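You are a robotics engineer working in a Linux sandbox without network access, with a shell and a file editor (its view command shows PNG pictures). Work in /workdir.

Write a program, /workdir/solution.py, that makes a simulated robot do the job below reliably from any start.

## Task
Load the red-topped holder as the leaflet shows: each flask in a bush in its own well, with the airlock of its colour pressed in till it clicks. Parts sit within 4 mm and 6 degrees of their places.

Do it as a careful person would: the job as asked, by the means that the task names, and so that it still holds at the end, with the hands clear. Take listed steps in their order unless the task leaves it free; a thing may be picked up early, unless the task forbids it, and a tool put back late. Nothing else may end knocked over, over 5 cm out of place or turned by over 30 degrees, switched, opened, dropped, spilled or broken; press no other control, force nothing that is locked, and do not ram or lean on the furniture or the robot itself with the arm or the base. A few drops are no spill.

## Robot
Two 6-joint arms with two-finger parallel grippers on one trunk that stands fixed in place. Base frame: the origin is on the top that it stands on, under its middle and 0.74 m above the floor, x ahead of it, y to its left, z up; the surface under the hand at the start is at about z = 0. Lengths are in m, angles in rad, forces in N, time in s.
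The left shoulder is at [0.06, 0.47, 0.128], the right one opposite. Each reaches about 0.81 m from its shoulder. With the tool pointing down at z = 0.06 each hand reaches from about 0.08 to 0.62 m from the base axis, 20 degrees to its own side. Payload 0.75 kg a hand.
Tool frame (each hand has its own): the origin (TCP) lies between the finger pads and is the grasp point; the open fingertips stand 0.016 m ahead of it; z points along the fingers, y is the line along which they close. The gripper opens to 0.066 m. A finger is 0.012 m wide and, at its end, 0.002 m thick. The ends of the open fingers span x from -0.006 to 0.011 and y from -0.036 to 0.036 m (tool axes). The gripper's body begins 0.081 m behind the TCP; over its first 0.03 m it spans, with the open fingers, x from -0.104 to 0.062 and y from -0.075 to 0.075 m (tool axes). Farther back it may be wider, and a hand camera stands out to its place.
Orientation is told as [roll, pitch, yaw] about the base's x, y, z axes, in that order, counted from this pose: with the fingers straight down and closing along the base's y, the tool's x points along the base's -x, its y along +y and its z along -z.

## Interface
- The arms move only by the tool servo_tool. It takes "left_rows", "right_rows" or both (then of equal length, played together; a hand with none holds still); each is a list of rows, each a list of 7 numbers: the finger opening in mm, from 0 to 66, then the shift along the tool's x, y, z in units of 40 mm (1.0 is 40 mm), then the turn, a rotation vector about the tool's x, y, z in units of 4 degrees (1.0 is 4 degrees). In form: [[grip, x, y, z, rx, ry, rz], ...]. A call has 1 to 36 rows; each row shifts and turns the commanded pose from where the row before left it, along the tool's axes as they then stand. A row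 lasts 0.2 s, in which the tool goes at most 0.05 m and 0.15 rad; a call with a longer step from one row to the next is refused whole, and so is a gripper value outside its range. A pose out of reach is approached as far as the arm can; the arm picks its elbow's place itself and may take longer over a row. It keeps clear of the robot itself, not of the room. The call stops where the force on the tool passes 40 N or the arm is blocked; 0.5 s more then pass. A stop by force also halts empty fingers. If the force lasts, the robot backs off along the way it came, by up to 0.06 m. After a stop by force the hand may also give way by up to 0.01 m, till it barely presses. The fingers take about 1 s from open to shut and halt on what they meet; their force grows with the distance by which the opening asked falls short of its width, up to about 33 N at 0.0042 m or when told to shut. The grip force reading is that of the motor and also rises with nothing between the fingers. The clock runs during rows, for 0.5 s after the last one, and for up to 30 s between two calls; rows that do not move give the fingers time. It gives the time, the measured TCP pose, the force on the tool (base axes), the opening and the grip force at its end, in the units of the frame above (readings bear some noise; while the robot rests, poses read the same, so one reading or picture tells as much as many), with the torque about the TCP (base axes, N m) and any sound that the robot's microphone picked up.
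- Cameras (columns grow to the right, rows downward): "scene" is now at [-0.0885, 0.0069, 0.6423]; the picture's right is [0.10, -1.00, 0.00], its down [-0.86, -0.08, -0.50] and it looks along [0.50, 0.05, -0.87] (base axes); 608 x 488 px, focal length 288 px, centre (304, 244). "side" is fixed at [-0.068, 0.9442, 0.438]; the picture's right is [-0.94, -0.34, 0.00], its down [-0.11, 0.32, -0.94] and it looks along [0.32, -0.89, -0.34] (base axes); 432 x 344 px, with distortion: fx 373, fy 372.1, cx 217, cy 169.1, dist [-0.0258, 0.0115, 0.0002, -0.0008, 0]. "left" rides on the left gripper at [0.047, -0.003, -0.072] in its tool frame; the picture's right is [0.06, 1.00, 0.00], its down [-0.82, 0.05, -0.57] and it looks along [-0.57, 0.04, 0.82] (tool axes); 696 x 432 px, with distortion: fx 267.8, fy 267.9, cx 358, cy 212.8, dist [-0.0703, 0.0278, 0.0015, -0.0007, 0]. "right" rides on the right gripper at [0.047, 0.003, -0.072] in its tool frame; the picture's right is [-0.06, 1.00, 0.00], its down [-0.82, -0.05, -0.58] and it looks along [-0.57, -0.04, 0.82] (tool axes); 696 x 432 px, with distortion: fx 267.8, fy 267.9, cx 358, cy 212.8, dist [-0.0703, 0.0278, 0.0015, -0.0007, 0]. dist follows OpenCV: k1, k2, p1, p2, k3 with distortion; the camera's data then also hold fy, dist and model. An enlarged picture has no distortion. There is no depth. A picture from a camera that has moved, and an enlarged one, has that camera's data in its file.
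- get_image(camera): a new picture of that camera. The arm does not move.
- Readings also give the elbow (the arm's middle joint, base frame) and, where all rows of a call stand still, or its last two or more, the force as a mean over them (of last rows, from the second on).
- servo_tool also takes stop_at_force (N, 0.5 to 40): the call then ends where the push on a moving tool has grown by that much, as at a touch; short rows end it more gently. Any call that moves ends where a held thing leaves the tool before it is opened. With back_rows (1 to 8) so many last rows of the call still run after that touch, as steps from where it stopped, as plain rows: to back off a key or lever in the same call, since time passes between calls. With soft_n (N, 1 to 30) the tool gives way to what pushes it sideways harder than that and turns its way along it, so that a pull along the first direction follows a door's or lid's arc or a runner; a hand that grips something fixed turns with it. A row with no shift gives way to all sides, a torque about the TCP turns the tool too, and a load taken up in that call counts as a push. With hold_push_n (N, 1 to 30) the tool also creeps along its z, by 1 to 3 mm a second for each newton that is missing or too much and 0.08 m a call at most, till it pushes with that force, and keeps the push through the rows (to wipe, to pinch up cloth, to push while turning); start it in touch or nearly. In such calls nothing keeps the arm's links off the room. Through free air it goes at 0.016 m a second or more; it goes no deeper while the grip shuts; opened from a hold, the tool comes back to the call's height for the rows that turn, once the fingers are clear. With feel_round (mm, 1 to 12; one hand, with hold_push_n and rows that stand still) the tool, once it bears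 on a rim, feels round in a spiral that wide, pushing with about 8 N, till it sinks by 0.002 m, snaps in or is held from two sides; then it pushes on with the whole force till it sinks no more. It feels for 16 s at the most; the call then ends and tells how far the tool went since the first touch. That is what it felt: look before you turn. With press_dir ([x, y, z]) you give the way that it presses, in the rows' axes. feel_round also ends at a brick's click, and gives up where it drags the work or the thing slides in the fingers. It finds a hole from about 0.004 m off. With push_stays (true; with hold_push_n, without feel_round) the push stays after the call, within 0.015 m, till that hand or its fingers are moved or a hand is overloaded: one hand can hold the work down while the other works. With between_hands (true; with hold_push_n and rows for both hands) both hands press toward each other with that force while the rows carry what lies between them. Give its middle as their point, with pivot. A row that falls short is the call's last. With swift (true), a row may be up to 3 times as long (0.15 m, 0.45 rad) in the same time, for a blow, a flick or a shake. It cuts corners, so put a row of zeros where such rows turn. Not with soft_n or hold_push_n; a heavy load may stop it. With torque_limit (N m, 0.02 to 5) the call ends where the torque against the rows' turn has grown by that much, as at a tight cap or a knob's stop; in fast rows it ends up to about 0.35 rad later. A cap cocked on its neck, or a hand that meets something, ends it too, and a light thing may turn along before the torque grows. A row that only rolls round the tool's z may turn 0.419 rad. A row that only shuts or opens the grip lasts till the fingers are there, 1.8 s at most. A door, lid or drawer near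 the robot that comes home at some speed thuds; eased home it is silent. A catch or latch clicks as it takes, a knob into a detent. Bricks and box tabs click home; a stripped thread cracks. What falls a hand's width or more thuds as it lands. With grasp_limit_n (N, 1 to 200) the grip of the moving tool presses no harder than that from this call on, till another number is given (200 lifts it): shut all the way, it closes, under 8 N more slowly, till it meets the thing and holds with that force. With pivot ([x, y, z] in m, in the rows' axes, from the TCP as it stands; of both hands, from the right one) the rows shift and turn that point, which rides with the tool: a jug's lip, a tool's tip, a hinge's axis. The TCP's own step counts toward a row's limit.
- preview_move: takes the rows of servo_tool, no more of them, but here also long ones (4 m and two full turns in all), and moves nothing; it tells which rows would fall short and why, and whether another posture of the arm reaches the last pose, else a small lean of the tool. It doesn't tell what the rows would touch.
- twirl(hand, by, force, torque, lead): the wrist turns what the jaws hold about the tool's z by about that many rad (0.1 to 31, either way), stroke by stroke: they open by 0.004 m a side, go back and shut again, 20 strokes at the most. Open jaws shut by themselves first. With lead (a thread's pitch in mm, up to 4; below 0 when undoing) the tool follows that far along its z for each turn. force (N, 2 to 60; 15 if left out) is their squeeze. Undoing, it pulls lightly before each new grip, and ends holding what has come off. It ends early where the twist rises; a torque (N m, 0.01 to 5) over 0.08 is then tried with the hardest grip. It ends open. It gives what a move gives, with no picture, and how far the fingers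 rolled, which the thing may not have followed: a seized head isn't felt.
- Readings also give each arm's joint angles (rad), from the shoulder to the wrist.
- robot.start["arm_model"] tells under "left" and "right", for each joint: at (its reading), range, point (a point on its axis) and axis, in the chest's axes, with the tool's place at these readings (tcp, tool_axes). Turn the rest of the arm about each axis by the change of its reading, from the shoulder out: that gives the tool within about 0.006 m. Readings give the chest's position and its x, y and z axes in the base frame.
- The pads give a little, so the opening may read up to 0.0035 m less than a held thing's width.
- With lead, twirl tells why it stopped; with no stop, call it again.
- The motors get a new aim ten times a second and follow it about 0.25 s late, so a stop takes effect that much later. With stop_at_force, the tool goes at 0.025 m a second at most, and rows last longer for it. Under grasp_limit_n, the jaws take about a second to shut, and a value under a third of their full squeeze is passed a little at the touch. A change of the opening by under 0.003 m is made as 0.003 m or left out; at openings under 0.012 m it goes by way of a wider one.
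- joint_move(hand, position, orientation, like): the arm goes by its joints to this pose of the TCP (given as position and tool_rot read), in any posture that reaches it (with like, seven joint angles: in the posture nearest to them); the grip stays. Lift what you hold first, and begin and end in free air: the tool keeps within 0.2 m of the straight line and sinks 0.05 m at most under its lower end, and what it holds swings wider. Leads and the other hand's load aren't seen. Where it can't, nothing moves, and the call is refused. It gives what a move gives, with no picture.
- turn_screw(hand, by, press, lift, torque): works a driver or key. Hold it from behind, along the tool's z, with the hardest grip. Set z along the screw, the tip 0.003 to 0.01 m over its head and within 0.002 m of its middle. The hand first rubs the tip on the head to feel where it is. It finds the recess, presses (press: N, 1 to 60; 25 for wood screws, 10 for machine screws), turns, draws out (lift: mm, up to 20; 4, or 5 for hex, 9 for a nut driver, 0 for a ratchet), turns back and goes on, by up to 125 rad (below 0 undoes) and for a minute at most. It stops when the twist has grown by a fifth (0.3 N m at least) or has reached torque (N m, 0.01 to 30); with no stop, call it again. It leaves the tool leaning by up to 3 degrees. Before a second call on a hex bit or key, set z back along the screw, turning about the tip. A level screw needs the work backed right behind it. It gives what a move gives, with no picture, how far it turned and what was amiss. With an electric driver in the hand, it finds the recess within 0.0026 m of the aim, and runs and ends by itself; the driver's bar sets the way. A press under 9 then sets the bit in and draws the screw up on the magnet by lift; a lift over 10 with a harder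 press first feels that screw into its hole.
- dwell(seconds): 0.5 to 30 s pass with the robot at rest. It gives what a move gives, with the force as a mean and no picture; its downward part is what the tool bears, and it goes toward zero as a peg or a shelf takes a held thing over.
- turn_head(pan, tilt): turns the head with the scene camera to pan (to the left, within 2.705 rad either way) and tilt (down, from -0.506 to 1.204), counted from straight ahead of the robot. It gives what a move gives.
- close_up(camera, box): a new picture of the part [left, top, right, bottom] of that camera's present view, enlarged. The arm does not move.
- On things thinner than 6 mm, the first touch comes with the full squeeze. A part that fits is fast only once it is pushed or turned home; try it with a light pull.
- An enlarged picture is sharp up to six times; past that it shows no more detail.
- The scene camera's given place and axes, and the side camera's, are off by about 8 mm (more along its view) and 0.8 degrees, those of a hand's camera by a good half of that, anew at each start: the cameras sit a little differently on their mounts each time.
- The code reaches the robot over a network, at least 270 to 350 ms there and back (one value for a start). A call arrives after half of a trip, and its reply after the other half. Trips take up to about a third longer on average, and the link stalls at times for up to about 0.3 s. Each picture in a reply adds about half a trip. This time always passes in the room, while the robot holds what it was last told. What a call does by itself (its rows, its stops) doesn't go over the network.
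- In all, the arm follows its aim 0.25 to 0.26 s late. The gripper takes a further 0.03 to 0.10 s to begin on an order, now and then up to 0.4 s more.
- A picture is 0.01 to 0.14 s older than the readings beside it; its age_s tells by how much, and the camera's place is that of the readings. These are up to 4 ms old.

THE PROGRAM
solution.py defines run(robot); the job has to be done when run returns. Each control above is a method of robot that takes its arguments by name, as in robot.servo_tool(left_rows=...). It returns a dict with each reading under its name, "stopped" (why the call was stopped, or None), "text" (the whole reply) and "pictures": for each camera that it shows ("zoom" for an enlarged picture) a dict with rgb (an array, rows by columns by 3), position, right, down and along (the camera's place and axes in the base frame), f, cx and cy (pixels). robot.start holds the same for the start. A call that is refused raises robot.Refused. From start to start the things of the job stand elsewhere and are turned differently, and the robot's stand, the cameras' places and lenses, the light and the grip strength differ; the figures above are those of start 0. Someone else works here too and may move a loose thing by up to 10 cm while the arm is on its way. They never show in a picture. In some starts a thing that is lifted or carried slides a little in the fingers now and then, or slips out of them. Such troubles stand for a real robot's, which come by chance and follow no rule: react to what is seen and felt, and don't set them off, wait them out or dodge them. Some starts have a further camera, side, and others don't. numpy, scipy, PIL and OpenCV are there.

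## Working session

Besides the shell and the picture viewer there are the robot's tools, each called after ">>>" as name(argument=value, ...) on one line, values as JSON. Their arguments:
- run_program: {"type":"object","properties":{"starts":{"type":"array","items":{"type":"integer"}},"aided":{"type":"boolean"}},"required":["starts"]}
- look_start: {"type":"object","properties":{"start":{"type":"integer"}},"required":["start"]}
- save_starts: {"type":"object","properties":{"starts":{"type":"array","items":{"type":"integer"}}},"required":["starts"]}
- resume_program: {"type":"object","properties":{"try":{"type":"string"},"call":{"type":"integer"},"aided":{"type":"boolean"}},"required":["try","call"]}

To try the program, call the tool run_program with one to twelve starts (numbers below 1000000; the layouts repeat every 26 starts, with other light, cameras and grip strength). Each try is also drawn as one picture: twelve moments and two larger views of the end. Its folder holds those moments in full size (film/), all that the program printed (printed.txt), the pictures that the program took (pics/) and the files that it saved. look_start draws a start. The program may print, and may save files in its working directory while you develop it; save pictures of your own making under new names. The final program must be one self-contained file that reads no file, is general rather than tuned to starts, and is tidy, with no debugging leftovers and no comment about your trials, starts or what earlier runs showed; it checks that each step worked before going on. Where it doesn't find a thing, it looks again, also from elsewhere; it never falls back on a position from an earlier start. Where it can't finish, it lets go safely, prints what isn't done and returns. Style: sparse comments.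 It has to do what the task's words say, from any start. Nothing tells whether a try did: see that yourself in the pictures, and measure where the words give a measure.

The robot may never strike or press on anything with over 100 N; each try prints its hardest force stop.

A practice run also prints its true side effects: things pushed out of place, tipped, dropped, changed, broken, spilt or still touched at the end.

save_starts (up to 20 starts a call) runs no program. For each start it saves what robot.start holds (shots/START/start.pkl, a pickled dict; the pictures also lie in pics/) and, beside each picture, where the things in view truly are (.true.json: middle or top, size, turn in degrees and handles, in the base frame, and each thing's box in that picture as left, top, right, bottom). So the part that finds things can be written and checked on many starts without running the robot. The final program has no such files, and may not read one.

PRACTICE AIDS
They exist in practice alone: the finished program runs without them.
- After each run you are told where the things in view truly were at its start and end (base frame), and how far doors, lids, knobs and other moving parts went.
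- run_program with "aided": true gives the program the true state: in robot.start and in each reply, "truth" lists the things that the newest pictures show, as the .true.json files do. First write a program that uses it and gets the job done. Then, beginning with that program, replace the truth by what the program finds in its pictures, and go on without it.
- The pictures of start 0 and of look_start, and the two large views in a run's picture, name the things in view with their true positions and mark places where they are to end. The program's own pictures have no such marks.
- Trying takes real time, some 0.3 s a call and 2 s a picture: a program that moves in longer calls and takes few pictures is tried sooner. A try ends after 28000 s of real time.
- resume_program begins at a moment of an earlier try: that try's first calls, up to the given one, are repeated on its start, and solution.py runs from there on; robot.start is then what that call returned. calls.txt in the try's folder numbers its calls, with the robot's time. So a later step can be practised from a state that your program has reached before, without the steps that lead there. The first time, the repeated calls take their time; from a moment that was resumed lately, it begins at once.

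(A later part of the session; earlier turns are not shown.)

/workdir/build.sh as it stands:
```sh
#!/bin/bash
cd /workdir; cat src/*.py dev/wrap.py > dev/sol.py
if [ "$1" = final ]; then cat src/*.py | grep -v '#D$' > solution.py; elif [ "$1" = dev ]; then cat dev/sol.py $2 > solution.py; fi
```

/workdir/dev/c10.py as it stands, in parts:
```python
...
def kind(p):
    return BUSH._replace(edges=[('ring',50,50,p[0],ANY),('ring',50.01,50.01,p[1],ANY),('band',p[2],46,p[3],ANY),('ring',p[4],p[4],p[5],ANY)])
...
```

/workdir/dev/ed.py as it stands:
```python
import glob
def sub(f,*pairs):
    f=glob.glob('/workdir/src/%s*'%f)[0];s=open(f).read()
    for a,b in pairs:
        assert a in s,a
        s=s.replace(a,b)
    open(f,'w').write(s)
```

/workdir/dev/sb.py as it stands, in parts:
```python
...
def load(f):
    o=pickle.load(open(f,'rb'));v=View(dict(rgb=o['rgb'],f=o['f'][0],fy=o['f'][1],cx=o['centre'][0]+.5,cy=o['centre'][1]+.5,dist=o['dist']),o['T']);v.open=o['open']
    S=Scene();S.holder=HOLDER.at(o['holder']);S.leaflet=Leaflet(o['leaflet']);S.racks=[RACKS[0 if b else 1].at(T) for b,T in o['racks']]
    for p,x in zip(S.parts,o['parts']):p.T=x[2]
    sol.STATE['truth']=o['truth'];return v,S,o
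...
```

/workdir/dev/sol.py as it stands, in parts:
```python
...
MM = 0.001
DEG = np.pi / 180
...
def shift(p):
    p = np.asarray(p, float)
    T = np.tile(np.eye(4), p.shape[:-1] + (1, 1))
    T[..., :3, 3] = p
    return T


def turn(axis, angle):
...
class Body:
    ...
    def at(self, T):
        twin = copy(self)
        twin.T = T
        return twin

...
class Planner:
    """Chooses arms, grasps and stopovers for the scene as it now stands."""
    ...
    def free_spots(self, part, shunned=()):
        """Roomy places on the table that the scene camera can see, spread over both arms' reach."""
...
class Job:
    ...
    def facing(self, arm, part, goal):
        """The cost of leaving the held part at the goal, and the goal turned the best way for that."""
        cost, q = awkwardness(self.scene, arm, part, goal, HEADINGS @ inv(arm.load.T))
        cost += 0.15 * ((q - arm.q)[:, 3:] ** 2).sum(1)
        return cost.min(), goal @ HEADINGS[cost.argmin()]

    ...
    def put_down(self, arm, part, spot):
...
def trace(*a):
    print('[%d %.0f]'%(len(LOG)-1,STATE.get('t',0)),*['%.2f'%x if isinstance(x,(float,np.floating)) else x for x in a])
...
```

```bash
cd /workdir && grep -A4 "=== carry bush" runs/013_start17/printed.txt | cut -c1-170 | grep -v "^--"; cat > dev/d10.py <<'E'
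from lab import *
import re
for d in sorted(glob.glob('/workdir/runs/01[35]*')):
    L=pickle.load(open(d+'/log.pkl','rb'))[0];o=[]
    for l in open(d+'/printed.txt'):
        m=re.match(r'\[(\d+).*?\] gripped (5.*)',l)
        if m:
            n,k,r=L[int(m[1])];s=list(k)[0].split('_')[0];o.append('%s/%.0fN'%(m[2][:4],r[s+'_grasp_force']))
    print(d[14:],' '.join(o))
E
cd dev; python d10.py
```

```text
[45 81] === carry bush right [ 169.7 -256.1   -0. ] -> [351.1  35.    8. ] cost 0.33 0.01 tilt 0.30 [ 61.4 -19.4 148.   -3.1  37.8  -0.7]
[47 90] spot bush 0.81 [ 0.4  1.7 -0.1] 0.00 TRUE-off [ 0.1  1.6 -0.1] tilt 0
[49 94] at grasp [-0.6  0.1  0.3] [-1.   0.1  3.2]
[50 96] gripped 57.10
[52 98] load bush 0.90 [-0.5 -0.1 -1.7  5.7 -7.  -1.9] TRUE-off [-0.5  1.7 -0.1] tilt 0
[68 119] === carry bush right [ 439.7 -167.8   -0. ] -> [351.1 -50.    8. ] cost 0.27 0.04 tilt 0.15 [39.2 28.  85.1 -5.3 62.4 14. ]
[70 127] spot bush 0.81 [-0.1  2.4  2.7] 0.00 TRUE-off [-0.4  2.6  2.7] tilt 0
[72 132] at grasp [-0.1 -0.1  1.1] [ 1.1 -0.2  2.6]
[73 133] gripped 58.50
[73 135]    !! servo_tool stopped in row 6 (right hand): the held thing left the tool; the commanded pose is now the measured one None
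[84 144] === carry bush right [ 499.6 -277.6   -0. ] -> [351.1 -50.    8. ] cost 0.23 0.01 tilt 0.15 [23.8 27.2 86.6 -2.7 61.4 -2.6]
[86 153] spot bush 0.81 [0.1 2.9 3. ] 0.00 TRUE-off [-1.3  3.3  3. ] tilt 0
[88 158] at grasp [-0.3  0.6 -0.5] [1.3 0.9 1.5]
[89 159] gripped 58.00
[91 161] load bush 0.80 [-0.8 -0.2 -0.4  4.2 -4.9 -0.7] TRUE-off [-0.1  3.4  1.7] tilt 0
[107 181] === carry bush right [ 442.  -180.5   -0. ] -> [266.1 -50.    8. ] cost 0.24 0.02 tilt 0.15 [37.1 26.8 87.1 -2.9 61.2 -1.2]
[109 189] spot bush 0.76 [-0.4  2.   2.7] 0.00 TRUE-off [-1.4  2.5  2.7] tilt 0
[111 193] at grasp [ 0.3  0.2 -0.8] [0.2 0.3 2.1]
[112 194] gripped 57.10
[114 196] load bush 0.84 [-0.6 -0.2 -0.2  5.8 -4.6 -0.9] TRUE-off [-0.6  2.3  2.5] tilt 0
[130 216] === carry bush right [ 227.3 -363.2   -0. ] -> [ 266.2 -135.     8. ] cost 0.24 0.01 tilt 0.15 [ 30.9 -22.1 148.8  -1.6  48.5  -8.2]
[132 222] spot bush 0.73 [-0.7  1.2  0.9] 0.00 TRUE-off [-0.4  1.   0.9] tilt 0
[134 226] at grasp [1.3 0.2 0.1] [-0.6  0.3  1.6]
[135 228] gripped 56.70
[135 231]    !! servo_tool stopped in row 4 (right hand): the held thing left the tool; the commanded pose is now the measured one None
[146 239] === carry bush right [ 227.5 -361.9   -0. ] -> [ 266.2 -135.     8. ] cost 0.23 0.01 tilt 0.15 [ 31.2 -22.  148.6  -1.7  48.5  -7.9]
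[148 246] spot bush 0.76 [-0.4  1.3  0.5] 0.00 TRUE-off [-0.9  1.5  0.5] tilt 0
[150 250] at grasp [-0.6  0.2 -0.2] [-1.8  0.6  2.6]
[151 252] gripped 56.70
[153 254] load bush 0.79 [-0.7 -0.3 -0.9  6.4 -8.2 -1. ] TRUE-off [-0.2  2.1  0.3] tilt 0
013_start10 58.6/20N 57.5/20N 58.4/20N 57.6/20N
013_start13 58.4/32N 58.4/33N 56.4/33N 58.1/33N
013_start14 57.8/33N 58.5/33N 58.5/33N 57.8/33N
013_start17 57.1/26N 58.5/25N 58.0/25N 57.1/25N 56.7/25N 56.7/25N
013_start18 56.8/22N 58.1/22N 58.1/22N 58.3/22N 57.0/21N
013_start21 57.7/24N 58.2/24N 57.5/24N 57.0/24N
013_start23 56.6/33N 58.1/33N 56.9/32N 56.9/33N
013_start27 58.3/32N 57.3/32N 58.3/32N 57.3/32N
013_start3 57.9/29N 58.5/29N 58.5/29N 58.5/29N
013_start34 58.2/33N 58.4/32N 58.2/33N 57.3/33N
013_start38 58.5/27N 56.4/27N 58.5/27N 58.1/27N
013_start7 56.9/33N 58.1/33N 56.6/33N 56.6/33N
015_start11 56.5/33N 58.3/33N 58.3/33N 58.1/33N
015_start12 58.4/27N 56.8/27N 58.4/27N 58.1/27N
015_start15 58.5/20N 58.1/20N 58.5/20N 58.5/20N
015_start19 58.1/32N 57.5/33N 56.4/32N 56.4/33N
015_start2 56.8/33N 57.8/33N 56.8/33N 57.8/33N
015_start21 57.8/24N 58.2/24N 57.7/24N 58.7/24N
015_start24 57.0/25N 57.8/25N 58.5/25N 58.1/25N
015_start25 58.5/33N 58.5/33N 56.8/32N 58.1/33N
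015_start47 58.0/22N 58.5/22N 57.5/22N 58.7/22N
015_start6 58.5/30N 57.0/30N 57.5/30N 57.5/30N
015_start64 58.4/28N 56.8/29N 58.6/29N 57.8/29N
015_start9 56.6/31N 58.0/32N 56.6/32N 58.2/31N
```

```bash
cd /workdir && python - <<'E'
import sys;sys.path.insert(0,'dev')
from ed import sub
sub('60',("'flask': [],","'flask': [(0, 90), (0, -90)],"))
sub('70',("for swing in (None, 0, -4, 4, -8, 8, -13, 13, -19, 19, -26, 26, -35, 35, -45, 45):",
"for swing in (None, 0, *np.outer([4, 8, 13, 19, 26, 35, 45, 56, 68, 80, 92], [-1, 1]).ravel()):"))
E
cat > dev/x_drop.py <<'E'

def main(robot,real=main):
    rng=np.random.default_rng(int(abs(sum(robot.start['left_position'])+robot.start['pictures']['scene']['f'])*1e5))
    plain=Job.insert;todo={'bush':[int(rng.integers(4))],'flask':[int(rng.integers(4))],'airlock':[0,3]};count={k:0 for k in todo}
    def insert(J,arm,part,goal):
        n=part.kind.name;count[n]+=1
        if count[n]-1 not in todo[n]:return plain(J,arm,part,goal)
        spots=Planner(J.scene,J.arms,J.eye,[]).free_spots(part)
        for _ in range(300):
            p=part.at(spots[rng.integers(len(spots))]@turn('z',rng.uniform(0,6.28))@turn('y',{'bush':62,'flask':40,'airlock':30}[n]*DEG)@shift(-part.height/2*Z))
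            T=shift(-p.lowest*Z)@p.T
            if J.facing(arm,part,T)[0]<15:break
        trace('#### DROP',part,T[:3,3]/MM,T[:3,2])
        J.put_down(arm,part,T);part.T=None
    Job.insert=insert
    real(robot)
E
./build.sh dev dev/x_drop.py
```

```text
(no output)
```

>>> run_program(starts=[21,12,3,7,18,23], aided=true)

```text
start 21: the program ran to its end; ended at 1580 s after 804 calls; force stops 0; side effects: spilled 46 ml or g; something was spilt; picture: runs/016_start21/film.png
truly, at the start (base frame, m): well bush middle [0.424, -0.216, 0.025], turned -155.0 degrees; red banded flask middle [0.15, 0.128, 0.064], turned -144.0 degrees; well bush middle [0.376, -0.617, 0.025], turned 97.0 degrees; yellow banded flask middle [0.046, 0.241, 0.064], turned 162.0 degrees; well bush middle [0.117, 0.019, 0.025], turned -123.0 degrees; blue banded flask middle [0.326, 0.372, 0.064], turned -157.0 degrees; well bush middle [0.045, -0.309, 0.025], turned 16.0 degrees; green banded flask middle [0.453, 0.107, 0.064], turned 113.0 degrees; red topped airlock middle [0.399, -0.353, 0.04], turned -26.0 degrees; yellow topped airlock middle [0.464, -0.514, 0.04], turned -93.0 degrees; blue topped airlock middle [0.251, -0.232, 0.04], turned 39.0 degrees; green topped airlock middle [0.204, -0.453, 0.015], turned 92.0 degrees
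truly, at the end (base frame, m): well bush middle [0.351, -0.051, 0.033], turned -92.0 degrees; red banded flask middle [0.35, 0.033, 0.07], turned -132.0 degrees; well bush middle [0.267, -0.135, 0.033], turned -179.0 degrees; yellow banded flask middle [0.267, -0.05, 0.07], turned 5.0 degrees; well bush middle [0.351, 0.034, 0.033], turned -102.0 degrees; blue banded flask middle [0.351, -0.051, 0.07], turned 166.0 degrees; well bush middle [0.267, -0.051, 0.033], turned -19.0 degrees; green banded flask middle [0.267, -0.136, 0.07], turned 102.0 degrees; red topped airlock middle [0.35, 0.033, 0.16], turned 135.0 degrees; yellow topped airlock middle [0.267, -0.05, 0.16], turned -21.0 degrees; blue topped airlock middle [0.351, -0.051, 0.16], turned 51.0 degrees; green topped airlock middle [0.267, -0.136, 0.16], turned 136.0 degrees
.............................................................................................................................................................................................................................................................................................................................................................................................................................................................................................................................................................................................................................................................................................................................................................................................................................................................................................................................................................................................................................................................................................................................................................................................................................................................................................................................................................................................................................................................................................................................................................................................................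......................................................................................................................................................................................................................................................................................................................................................................................................................................................................................................................................................................................................................................................................................................................................................................................................................................................................................................................................................................................

start 12: the program ran to its end; ended at 1677 s after 767 calls; force stops 0; side effects: spilled 50 ml or g; something was spilt; picture: runs/016_start12/film.png
truly, at the start (base frame, m): well bush middle [0.219, -0.282, 0.025], turned -110.0 degrees; red banded flask middle [0.162, -0.111, 0.064], turned -141.0 degrees; well bush middle [0.481, -0.541, 0.025], turned -85.0 degrees; yellow banded flask middle [0.479, 0.137, 0.064], turned -142.0 degrees; well bush middle [0.346, -0.254, 0.025], turned -146.0 degrees; blue banded flask middle [0.124, 0.192, 0.064], turned 77.0 degrees; well bush middle [0.485, -0.419, 0.025], turned 165.0 degrees; green banded flask middle [0.312, 0.381, 0.064], turned -133.0 degrees; red topped airlock middle [0.135, -0.531, 0.056], turned 14.0 degrees; yellow topped airlock middle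 [0.368, -0.345, 0.04], turned -64.0 degrees; blue topped airlock middle [0.103, -0.327, 0.04], turned -99.0 degrees; green topped airlock middle [0.225, -0.461, 0.04], turned -76.0 degrees; leaflet middle [0.553, -0.139, 0.133], turned -96.0 degrees
truly, at the end (base frame, m): well bush middle [0.266, -0.135, 0.033], turned 86.0 degrees; red banded flask middle [0.352, 0.033, 0.07], turned -116.0 degrees; well bush middle [0.351, -0.049, 0.033], turned -14.0 degrees; yellow banded flask middle [0.268, -0.05, 0.07], turned -177.0 degrees; well bush middle [0.267, -0.05, 0.033], turned -122.0 degrees; blue banded flask middle [0.351, -0.048, 0.07], turned -74.0 degrees; well bush middle [0.352, 0.034, 0.033], turned -147.0 degrees; green banded flask middle [0.265, -0.135, 0.07], turned -169.0 degrees; red topped airlock middle [0.352, 0.033, 0.16], turned -178.0 degrees; yellow topped airlock middle [0.268, -0.05, 0.16], turned -28.0 degrees; blue topped airlock middle [0.351, -0.048, 0.16], turned -116.0 degrees; green topped airlock middle [0.265, -0.135, 0.16], turned -17.0 degrees
...........................................................................................................................................................................................................................................................................................................................................................................................................................................................................................................................................................................................................................................................................................................................................................................................................................................................................................................................................................................................................................................................................................................................................................................................................................................................................................................................................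........................................................................................................................................................................................................................................................................................................................................................................................................................................................................................................................................................................................................................................................................................................................................................................................................................................................................................................................................................................................................................................................................................................................................................................................................................................................

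start 3: the program ran to its end; ended at 1429 s after 704 calls; force stops 0; side effects: spilled 67 ml or g; something was spilt; picture: runs/016_start3/film.png
truly, at the start (base frame, m): well bush middle [0.38, 0.079, 0.025], turned -44.0 degrees; red banded flask middle [0.39, 0.228, 0.064], turned 127.0 degrees; well bush middle [0.27, -0.207, 0.025], turned 10.0 degrees; yellow banded flask middle [0.195, 0.47, 0.064], turned -158.0 degrees; well bush middle [0.434, -0.467, 0.025], turned -28.0 degrees; blue banded flask middle [0.41, 0.383, 0.064], turned 47.0 degrees; well bush middle [0.398, -0.215, 0.025], turned -173.0 degrees; green banded flask middle [0.076, 0.189, 0.064], turned -44.0 degrees; red topped airlock middle [0.205, -0.454, 0.04], turned 70.0 degrees; yellow topped airlock middle [0.397, -0.326, 0.04], turned 5.0 degrees; blue topped airlock middle [0.112, -0.176, 0.04], turned 155.0 degrees; green topped airlock middle [0.095, -0.339, 0.04], turned 59.0 degrees; leaflet middle [0.548, 0.099, 0.133], turned -89.0 degrees
truly, at the end (base frame, m): well bush middle [0.303, 0.135, 0.033], turned -12.0 degrees; red banded flask middle [0.304, 0.135, 0.07], turned 115.0 degrees; well bush middle [0.302, 0.051, 0.033], turned 21.0 degrees; yellow banded flask middle [0.218, 0.049, 0.07], turned 160.0 degrees; well bush middle [0.217, -0.036, 0.033], turned 44.0 degrees; blue banded flask middle [0.302, 0.05, 0.07], turned -1.0 degrees; well bush middle [0.217, 0.049, 0.033], turned -136.0 degrees; green banded flask middle [0.216, -0.035, 0.07], turned -32.0 degrees; red topped airlock middle [0.304, 0.135, 0.16], turned 63.0 degrees; yellow topped airlock middle [0.218, 0.049, 0.16], turned 54.0 degrees; blue topped airlock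 middle [0.302, 0.05, 0.16], turned -69.0 degrees; green topped airlock middle [0.216, -0.035, 0.16], turned 59.0 degrees
......................................................................................................................................................................................................................................................................................................................................................................................................................................................................................................................................................................................................................................................................................................................................................................................................................................................................................................................................................................................................................................................................................................................................................................................................................................................................................................................................................................................................................................................................................................................................................................................................................................................................................................................................................................................................................................................................................................................................................................................................................................................................................................................................................................................................................................................................................................................................................................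.............................................................................................................................................................................................................................

start 7: the program ran to its end; ended at 1043 s after 322 calls; force stops 0; side effects: none; picture: runs/016_start7/film.png
truly, at the start (base frame, m): well bush middle [0.453, 0.324, 0.025], turned 143.0 degrees; red banded flask middle [0.246, 0.414, 0.064], turned -165.0 degrees; well bush middle [0.42, -0.201, 0.025], turned 89.0 degrees; yellow banded flask middle [0.167, 0.643, 0.064], turned 157.0 degrees; well bush middle [0.253, 0.044, 0.025], turned 104.0 degrees; blue banded flask middle [0.414, 0.495, 0.064], turned 118.0 degrees; well bush middle [0.146, -0.061, 0.025], turned 92.0 degrees; green banded flask middle [0.394, 0.419, 0.064], turned -54.0 degrees; red topped airlock middle [0.08, 0.116, 0.04], turned -38.0 degrees; yellow topped airlock middle [0.222, -0.27, 0.04], turned 125.0 degrees; blue topped airlock middle [0.167, -0.163, 0.04], turned -123.0 degrees; green topped airlock middle [0.451, 0.112, 0.04], turned 34.0 degrees; leaflet middle [0.631, 0.25, 0.133], turned -86.0 degrees
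truly, at the end (base frame, m): well bush middle [0.267, 0.25, 0.033], turned 118.0 degrees; red banded flask middle [0.246, 0.414, 0.064], turned -165.0 degrees; well bush middle [0.266, 0.165, 0.033], turned 114.0 degrees; yellow banded flask middle [0.167, 0.643, 0.064], turned 157.0 degrees; well bush middle [0.092, 0.162, 0.029], turned -88.0 degrees; blue banded flask middle [0.414, 0.495, 0.064], turned 118.0 degrees; well bush middle [0.352, 0.25, 0.033], turned 139.0 degrees; green banded flask middle [0.394, 0.419, 0.064], turned -54.0 degrees; red topped airlock middle [0.08, 0.116, 0.04], turned -37.0 degrees; yellow topped airlock middle [0.222, -0.27, 0.04], turned 125.0 degrees; blue topped airlock middle [0.167, -0.163, 0.04], turned -123.0 degrees; green topped airlock middle [0.451, 0.112, 0.04], turned 34.0 degrees
...............................................................................................................................................................................................................................................................................................................................................................................................................................................................................................................................................................................................................................................................................................................................................................................................................................................................................................................................................................................................................................................................................................................................................................................................................................................................................................................................................................................................................................................................................................................................................................................................................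....................................................................................................................................................................................................................................................................................................................................................................................................................................................................................................................................................................................................................................................................................................................................................................................................................................................................................................................................................................................

start 18: the program ran to its end; ended at 1068 s after 345 calls; force stops 0; side effects: well bush1 is still touched; picture: runs/016_start18/film.png
truly, at the start (base frame, m): well bush middle [0.187, -0.129, 0.025], turned 161.0 degrees; red banded flask middle [0.445, 0.467, 0.064], turned -51.0 degrees; well bush middle [0.067, -0.161, 0.025], turned -13.0 degrees; yellow banded flask middle [0.435, 0.126, 0.064], turned 146.0 degrees; well bush middle [0.089, -0.338, 0.025], turned -55.0 degrees; blue banded flask middle [0.122, 0.154, 0.064], turned 97.0 degrees; well bush middle [0.434, -0.289, 0.025], turned -50.0 degrees; green banded flask middle [0.432, 0.21, 0.064], turned 156.0 degrees; red topped airlock middle [0.513, -0.394, 0.04], turned -9.0 degrees; yellow topped airlock middle [0.512, -0.259, 0.04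], turned -90.0 degrees; blue topped airlock middle [0.281, -0.196, 0.04], turned 98.0 degrees; green topped airlock middle [0.103, -0.273, 0.04], turned 1.0 degrees; leaflet middle [0.596, 0.041, 0.133], turned -91.0 degrees
truly, at the end (base frame, m): well bush middle [0.272, 0.493, 0.299], turned 58.0 degrees; red banded flask middle [0.445, 0.467, 0.064], turned -51.0 degrees; well bush middle [0.267, 0.049, 0.033], turned -43.0 degrees; yellow banded flask middle [0.435, 0.126, 0.064], turned 146.0 degrees; well bush middle [0.267, -0.035, 0.033], turned -67.0 degrees; blue banded flask middle [0.122, 0.154, 0.064], turned 97.0 degrees; well bush middle [0.352, 0.049, 0.033], turned -18.0 degrees; green banded flask middle [0.432, 0.21, 0.064], turned 156.0 degrees; red topped airlock middle [0.513, -0.394, 0.04], turned -9.0 degrees; yellow topped airlock middle [0.512, -0.259, 0.04], turned -90.0 degrees; blue topped airlock middle [0.281, -0.196, 0.04], turned 98.0 degrees; green topped airlock middle [0.103, -0.273, 0.04], turned 1.0 degrees
..............................................................................................................................................................................................................................................................................................................................................................................................................................................................................................................................................................................................................................................................................................................................................................................................................................................................................................................................................................................................................................................................................................................................................................................................................................................................................................................................................................................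.....................................................................................................................................................................................................................................................................................................................................................................................................................................................................................................................................................................................................................................................................................................................................................................................................................................................................................................................................................................................................................................................................................................................................................................................................................

start 23: the program ran to its end; ended at 934 s after 305 calls; force stops 0; side effects: none; picture: runs/016_start23/film.png
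truly, at the start (base frame, m): well bush middle [0.121, -0.005, 0.025], turned -152.0 degrees; red banded flask middle [0.407, 0.53, 0.064], turned 0.0 degrees; well bush middle [0.178, -0.34, 0.025], turned -120.0 degrees; yellow banded flask middle [0.062, 0.196, 0.064], turned -87.0 degrees; well bush middle [0.07, -0.16, 0.025], turned 151.0 degrees; blue banded flask middle [0.272, 0.332, 0.064], turned -26.0 degrees; well bush middle [0.322, -0.115, 0.025], turned -56.0 degrees; green banded flask middle [0.455, 0.251, 0.064], turned -96.0 degrees; red topped airlock middle [0.436, -0.097, 0.04], turned -157.0 degrees; yellow topped airlock middle [0.371, -0.369, 0.04], turned -101.0 degrees; blue topped airlock middle [0.168, -0.11, 0.04], turned 45.0 degrees; green topped airlock middle [0.215, -0.034, 0.04], turned 130.0 degrees; leaflet middle [0.611, 0.194, 0.133], turned -92.0 degrees
truly, at the end (base frame, m): well bush middle [0.266, 0.15, 0.033], turned -129.0 degrees; red banded flask middle [0.407, 0.53, 0.064], turned 0.0 degrees; well bush middle [0.266, 0.065, 0.033], turned -95.0 degrees; yellow banded flask middle [0.062, 0.196, 0.064], turned -87.0 degrees; well bush middle [0.084, 0.111, 0.029], turned -21.0 degrees; blue banded flask middle [0.272, 0.332, 0.064], turned -26.0 degrees; well bush middle [0.351, 0.149, 0.033], turned -43.0 degrees; green banded flask middle [0.455, 0.251, 0.064], turned -96.0 degrees; red topped airlock middle [0.436, -0.097, 0.04], turned -157.0 degrees; yellow topped airlock middle [0.371, -0.369, 0.04], turned -101.0 degrees; blue topped airlock middle [0.168, -0.11, 0.04], turned 45.0 degrees; green topped airlock middle [0.215, -0.034, 0.04], turned 130.0 degrees
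................................................................................................................................................................................................................................................................................................................................................................................................................................................................................................................................................................................................................................................................................................................................................................................................................................................................................................................................................................................................................................................................................................................................................................................................................................................................................................................................................................................................................................................................................................................................................................................................................................................................................................................................................................................................................................................................................................................................................................................................................................................................................................................................................................................................................................................................................................................................................................................................................................................................................................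...................................................................................................
```

```bash
cd /workdir && for s in 7 18 23; do echo "== $s"; awk '/#### DROP/{c++} c>=1' runs/016_start$s/printed.txt | grep -v "^\.\.\.\|vantage\| aim \| over \| in \| home \|at grasp\| down " | sed 's/  */ /g; s/TRUE-off/T/' | cut -c1-150 | head -32; done
```

```text
== 7
[99 181] #### DROP bush [122.1 239.1 24. ] [-0.9 0. 0.5]
[101 188] load bush 0.78 [ 0.1 -0. -0.1 -2.6 1.5 0.4] T [-0.6 -0.2 -0. ] tilt 61
[116 206] === carry bush left [451. 322.8 -0. ] -> [265.9 250.1 8. ] cost 0.23 0.01 tilt 0.15 [-21.4 14.2 107.1 1.4 49. 6.4]
[118 243] spot bush 0.80 [1.6 1.8 1.5] 0.00 T [-0.4 0.6 1.5] tilt 0
[121 250] gripped 56.60
[123 251] load bush 0.74 [-0.7 -0.1 -0.9 0. -8.3 -0.3] T [-0. 0.3 1.6] tilt 0
[125 256] load bush 0.76 [ 0. 0. -0.1 -0.7 2.8 0.3] T [-0.6 0.6 0.1] tilt 0
[159 396] found bush 0.52 [262.9 250.4 51.6] 12.27 T [-8.1 3.9 43. ] tilt 0
[168 412] track bush 0.19 [ 0.1 -1.3 0. ] T [-8.1 2.5 43. ] tilt 0
[196 569] route 7 [0 0] [ 48. -21.3 -21.3]
[226 680] found bush 0.51 [321.4 271.1 51.8] 13.61 T [-24.8 20. 43.1] tilt 0
[235 691] track bush 0.13 [-1.3 0.6 -0. ] T [-26.1 20.6 43.1] tilt 0
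[263 834] route 7 [0 0] [ 48. -21.3 -21.3]
[303 990] route 7 [0 0] [ 48. -21.3 -21.3]
[322 1040] cpu 652.00 wall 2477.16
== 18
[108 190] #### DROP bush [156.6 274.6 24. ] [-0.7 -0.6 0.5]
[110 196] load bush 0.86 [ 0.2 -0. -0.1 -0.2 -0.5 0. ] T [ 0.1 -1.7 -0.4] tilt 62
[126 215] found bush 0.57 [245.9 46.4 94.8] 180.00 T [-21.1 -2.6 36.8] tilt 1
[126 215] === carry bush right [ 89. -338.6 -0. ] -> [266. -35. 8.] cost 7.14 6.70 tilt 0.00 [ 75.1 -35.2 156.4 2.8 58.7 5.7]
[128 252] spot bush 0.77 [-0.6 1.7 0.6] 0.00 T [-0.6 1.1 0.6] tilt 0
[131 258] gripped 58.30
[133 260] load bush 0.73 [-0.8 -0.3 0.4 5. -3. -0. ] T [-0.9 2.4 -0.1] tilt 0
[133 260] route 28 [3 0] [-10.5 -10.5 20.2]
[135 266] load bush 0.76 [ 1.2 0.1 -0.9 -3.5 -3.9 -0.1] T [-0.1 0.4 1. ] tilt 0
[149 282] === carry bush right [245.8 46.4 94.8] -> [ 125. -120. 29.] cost 19.66 0.55 tilt -2.39 [ 72.3 18.4 102.1 -25.6 19.4 38.4]
[151 297] spot bush 0.35 [16.1 -0.6 0.9] 178.88 T [-4.7 -3.1 37.7] tilt 1
Trying again: the bush is not where it was seen.
[161 315] found bush 0.57 [246.3 -33.3 94.8] 180.00 T [-20.7 1.7 36.8] tilt 0
[161 315] === carry bush right [246.3 -33.3 94.8] -> [ 125. -120. 29.] cost 21.26 2.01 tilt -2.39 [ 72.9 7.8 118.1 -49.6 22.3 71.4]
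[163 353] spot bush 0.38 [14.5 -5.9 -1.9] 178.01 T [-5.9 -3.5 34.9] tilt 0
Trying again: the bush is not where it was seen.
[180 406] found bush 0.50 [245.5 48.4 94.8] 180.00 T [-21.5 -0.6 36.8] tilt 1
[187 440] track bush 0.60 [ 0.3 -2. 0. ] T [-21.2 -2.6 36.8] tilt 1
[187 440] === carry bush right [245.8 46.4 94.8] -> [ 125. -120. 29.] cost 22.39 3.15 tilt -2.39 [ 64.2 18.9 101.4 39.1 22.2 -46.4]
[189 456] spot bush 0.25 [ 2.4 -1.2 11. ] 176.76 T [-18.6 -5.1 47.7] tilt 1
Trying again: the bush is not where it was seen.
[217 582] found bush 0.52 [209.2 246.1 29.8] 89.55 T [0.3 1.6 1.9] tilt 86
[226 592] === carry bush left [208.1 244.9 29.6] -> [165. 260. 29.] cost 28.42 5.80 tilt 2.24 [-29.4 -1.8 144.7 -54.8 50.2 128.6]
[228 606] spot bush 0.68 [ 0. -3.9 -1. ] 87.19 T [-0.5 -3.7 0.1] tilt 86
[232 614] gripped 51.70
Trying again: the fingers missed the bush.
[242 624] track bush 0.11 [-1.2 -2.5 -0. ] T [-70.9 170.8 -3.1] tilt 1
[333 1010] found bush 0.50 [246.3 -33.3 94.8] 180.00 T [-20.7 1.7 36.8] tilt 0
[333 1010] === carry bush right [246.3 -33.3 94.8] -> [ 125. -120. 29.] cost 24.43 5.17 tilt -2.39 [ 80.7 38.4 68.1 -34.8 96.1 122.8]
[335 1048] spot bush 0.28 [22.3 -1.6 -1.3] 171.59 T [-1.1 -2. 35.3] tilt 0
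Trying again: the bush is not where it was seen.
[345 1064] cpu 664.88 wall 2608.08
== 23
[100 178] #### DROP bush [93.3 79. 24. ] [0.3 0.8 0.5]
[103 189] load bush 0.90 [ 0.1 -0. 0. -0.9 -1.1 0.4] T [-0. -0.3 0.2] tilt 61
[118 206] found bush 0.53 [245.9 61. 94.8] 180.00 T [-20.1 -4. 36.8] tilt 0
[118 206] === carry bush left [121.4 -4.3 -0. ] -> [266. 149.9 8. ] cost 0.23 0.00 tilt 0.15 [-81.6 25. 90.1 1.2 58.9 3.9]
[120 244] spot bush 0.83 [-0.9 -0.9 0.1] 0.00 T [-0.5 -0.2 0.1] tilt 0
[124 251] gripped 57.70
[126 252] load bush 0.83 [-0.7 0.1 -0.6 0.2 -0.2 -0. ] T [-0.6 -0.7 -0.1] tilt 0
[128 257] load bush 0.84 [ 0. -0. -0. -1.1 3.2 0. ] T [ 0.5 -1.2 1.1] tilt 0
[142 272] === carry bush left [245.9 61.1 94.8] -> [307.5 -78.3 29. ] cost 31.28 1.83 tilt 2.24 [-82.9 38.4 73.6 45.2 99.2 56.6]
[144 288] spot bush 0.36 [20.1 5.4 0.8] 173.97 T [-2.3 0.8 37.5] tilt 0
Trying again: the bush is not where it was seen.
[146 302] route 46 [0 0] [ 2.7 2.7 68. ]
[161 344] found bush 0.55 [324.9 142. 94.8] 180.00 T [-26.1 -7. 36.8] tilt 1
[168 377] === carry bush left [325.1 140.3 94.8] -> [307.5 -78.3 29. ] cost 30.66 1.21 tilt 2.24 [-34.9 41. 68.4 -34.9 109.8 -45.3]
[170 392] spot bush 0.36 [-31.7 10.5 -6. ] 172.39 T [30.4 0.7 30.6] tilt 0
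Trying again: the bush is not where it was seen.
[206 562] found bush 0.50 [361. 193.2 51.3] 10.83 T [ 8.4 39.8 42.9] tilt 1
[215 572] track bush 0.18 [ 2.1 1. -0. ] T [10.5 40.8 42.9] tilt 1
[241 703] found bush 0.50 [339.3 393.8 69.9] 99.56 T [ 12.9 244.8 32.7] tilt 1
[243 712] === carry bush left [339.3 393.8 69.9] -> [152.5 201.7 29. ] cost 23.26 2.01 tilt 1.22 [-10.5 23.6 94.2 -3.7 93.7 -7.9]
[245 723] spot bush 0.41 [4.9 3.2 7.4] 97.92 T [ 17.8 248. 39.5] tilt 1
Trying again: the bush is not where it was seen.
[305 931] cpu 565.91 wall 2300.70
```

```bash
cd /workdir && for s in 21 12 3; do echo "== $s"; cat runs/016_start$s/printed.txt | grep "DROP\|Trying\|found.*tilt [0-9][0-9]\|found.*180.00\|!!.*thud\|!!.*stopped\|spot.*tilt [0-9][0-9]" | sed 's/  */ /g; s/TRUE-off/T/' | cut -c1-120 | head -36; done; cd dev; (UPTO=130 timeout 550 python d5.py 016_start7 016_start18 016_start23 > ../tmp/o1.txt 2>&1 & UPTO=150 timeout 550 python d5.py 016_start21 016_start12 016_start3 > ../tmp/o2.txt 2>&1; wait); cat ../tmp/o1.txt ../tmp/o2.txt | cut -c1-200
```

```text
== 21
[9 4] found green airlock 0.73 [ 245. -450. 15.8] 89.73 T [1.5 0.9 1. ] tilt 89
[76 167] #### DROP bush [482.3 22. 24. ] [-0.1 -0.9 0.5]
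[92 190] found bush 0.51 [325.4 32.5 94.8] 180.00 T [-26.6 -1.5 36.8] tilt 0
Trying again: the bush is not where it was seen.
[151 327] found bush 0.55 [246.5 -46.3 94.8] 180.00 T [-20.5 3.7 36.8] tilt 0
Trying again: the bush is not where it was seen.
[187 528] found bush 0.53 [486.5 14. 29.8] 89.57 T [-1.4 2.3 2. ] tilt 86
[198 551] spot bush 0.61 [ 0.2 -4.7 1.9] 83.74 T [-0.7 -3.2 1.5] tilt 86
[272 674] #### DROP yellow flask [ 89.4 159.8 14.8] [ 0.2 -0.6 0.8]
[289 696] found yellow flask 0.73 [ 91. 144.4 22.9] 89.91 T [ 0.3 -0.4 0. ] tilt 90
[291 711] spot yellow flask 0.88 [-0.8 1.3 -0.9] 91.08 T [-0.1 1. 0.3] tilt 90
[401 897] #### DROP red airlock [ 110.3 -103.2 5. ] [-0.3 -0.4 0.9]
[418 925] found red airlock 0.73 [ 93.6 -76. 15.8] 89.72 T [ 0.6 0.9 -0. ] tilt 89
[469 1017] spot red airlock 0.95 [-3. 0.3 2.7] 87.82 T [-2.3 1. 1.8] tilt 89
Trying again: there is no free way for the right arm.
[509 1071] found red airlock 0.74 [ 86.2 -69.9 15.7] 89.63 T [ 1.2 1.4 -0.1] tilt 89
[512 1088] spot red airlock 0.94 [-3.3 0.4 2.9] 87.80 T [-2. 1.6 1.8] tilt 89
Trying again: there is no free way for the right arm.
[553 1143] found red airlock 0.74 [ 78.1 -70.7 15.7] 89.69 T [ 0.8 0.7 -0. ] tilt 89
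[556 1160] spot red airlock 0.93 [-3.2 0.3 2.4] 87.86 T [-2.4 1. 1.4] tilt 89
Trying again: there is no free way for the right arm.
[596 1214] found red airlock 0.68 [ 73.3 -73.3 15.9] 89.83 T [1.5 0.8 1. ] tilt 89
[599 1230] spot red airlock 0.95 [-3.2 0.4 2.4] 87.82 T [-2. 1.4 2.3] tilt 89
Trying again: there is no free way for the right arm.
[637 1281] found red airlock 0.70 [ 60.2 -79.1 16. ] 89.98 T [1. 2. 1.] tilt 89
[639 1293] spot red airlock 0.94 [-1.6 1.5 0.6] 88.60 T [-0.1 3.3 0.8] tilt 89
[668 1342] #### DROP red airlock [ 80.4 122.3 5. ] [ 0.5 -0.1 0.9]
[685 1364] found red airlock 0.57 [ 37.4 -27.7 14.7] 78.71 T [-1.5 0.2 6.4] tilt 89
[687 1377] spot red airlock 0.94 [ 1.3 1.5 -10.3] 87.83 T [-0.8 1.6 1.1] tilt 89
[736 1465] spot green airlock 0.83 [-1.1 -0.3 1.6] 89.34 T [ 0.4 -0.1 2.6] tilt 89
[760 1509] spot green airlock 0.90 [-4.5 2.7 3.2] 87.85 T [-3.1 1.9 1.6] tilt 89
== 12
Trying again: the fingers did not get round the bush.
[135 237] #### DROP bush [ 315. -238.5 24. ] [ 0.2 -0.9 0.5]
[151 259] found bush 0.54 [245.8 -47.3 94.8] 180.00 T [-21.2 2.7 36.8] tilt 0
Trying again: the bush is not where it was seen.
[177 386] found bush 0.56 [324.6 -49.5 94.8] 180.00 T [-27.4 1.5 36.8] tilt 1
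[184 414] found red airlock 0.76 [ 185.6 -574.2 15.6] 89.52 T [-1.3 1.2 -0.1] tilt 89
Trying again: the bush is not where it was seen.
Trying again: the bush is not where it was seen.
[300 878] found bush 0.53 [ 409.5 -216.8 29.7] 89.42 T [-0.8 1.4 0.9] tilt 86
[311 904] spot bush 0.75 [ 1.2 -0.3 0.4] 85.49 T [-0.8 2.5 -0.1] tilt 86
[336 945] spot bush 0.61 [2. 0.2 1.6] 84.76 T [0.1 1.9 0.5] tilt 86
[444 1121] #### DROP blue flask [ 349.9 -288.2 14.8] [-0.5 0.4 0.8]
[459 1144] found blue flask 0.85 [ 310. -312.2 22.9] 89.85 T [-0.8 -0. 0.1] tilt 90
[461 1157] spot blue flask 0.78 [-0. 1. 0.8] 89.94 T [-0.7 1.1 1. ] tilt 90
Trying again: the fingers did not get round the blue flask.
[475 1183] spot blue flask 0.79 [-0.2 0.9 1. ] 89.89 T [-0.8 1. 1.2] tilt 90
[561 1325] #### DROP blue airlock [ 211.3 -316.2 5. ] [-0.3 0.4 0.9]
[578 1346] found blue airlock 0.85 [ 215.9 -321.4 15.8] 89.74 T [ 0.2 -1.7 -0.1] tilt 89
[628 1426] spot red airlock 0.86 [2.1 0.4 4.8] 87.55 T [1. 1.3 4. ] tilt 89
[656 1478] #### DROP red airlock [479.5 477.2 5. ] [-0.5 0.1 0.9]
[673 1504] found red airlock 0.70 [552.8 649.2 15.9] 89.87 T [-0.2 -2.6 -0. ] tilt 89
[675 1517] spot red airlock 0.85 [-1.3 2.4 4.5] 87.33 T [-1.3 0.4 3.1] tilt 89
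[723 1604] spot blue airlock 0.84 [-1. 2. 3.5] 88.05 T [-0.8 0.4 2.8] tilt 89
== 3
[122 228] #### DROP bush [376.1 478.3 24. ] [0.2 0.9 0.5]
[138 250] found bush 0.54 [199. 47.3 94.8] 180.00 T [-17. -2.7 36.8] tilt 1
Trying again: the bush is not where it was seen.
[168 414] found bush 0.52 [618. 352.6 29.8] 89.64 T [-5.6 -0.7 1. ] tilt 86
[179 440] spot bush 0.73 [4.7 3. 2.7] 84.33 T [0.5 0.3 1.6] tilt 86
[217 572] found bush 0.56 [345.4 514.2 32.9] 93.44 T [-8.7 -1.6 2.4] tilt 86
[221 587] spot bush 0.77 [6.6 1.9 0.3] 85.08 T [-2. 0.5 -0.6] tilt 86
[300 714] #### DROP yellow flask [397.1 537.4 14.8] [-0.3 -0.6 0.8]
[317 738] found yellow flask 0.81 [407.7 530.6 22.9] 89.84 T [-0.5 -0.8 0.1] tilt 90
[319 756] spot yellow flask 0.92 [ 0.6 -0.1 1.2] 88.66 T [ 0.5 -1.1 0.2] tilt 90
[343 800] spot yellow flask 0.81 [-8. -6. 10.6] 89.38 T [-1.1 0.9 1.3] tilt 90
[451 981] #### DROP blue airlock [ 80.3 -180.1 5. ] [0.5 0. 0.9]
[467 1001] found blue airlock 0.63 [ 61.3 -110. 16.8] 83.22 T [-2.1 0.2 5.5] tilt 89
[547 1141] #### DROP red airlock [398.6 -19.7 5. ] [0. 0.5 0.9]
[563 1165] found red airlock 0.67 [418.8 -34.4 16.2] 90.15 T [-2. -2.6 0.1] tilt 89
[565 1183] spot red airlock 0.78 [-0.2 0.3 1. ] 90.62 T [-1.3 -2.4 1.3] tilt 89
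[590 1228] spot red airlock 0.94 [ 2.6 -2.9 2.9] 87.48 T [ 0.5 -0.2 2. ] tilt 89
[637 1317] spot blue airlock 0.81 [-0.3 0.4 -4.1] 91.76 T [-2.9 0.8 3.7] tilt 89
[659 1353] spot blue airlock 0.94 [3.3 0.6 3.6] 87.83 T [ 1.8 -0. 2.1] tilt 89
016_start7 110 [(9, True)]
016_start18 120 [(9, True)]
016_start23 102 [(9, True)]
016_start21 86 [(9, True)]
016_start12 145 [(9, True), (128, True)]
016_start3 132 [(9, True)]
```

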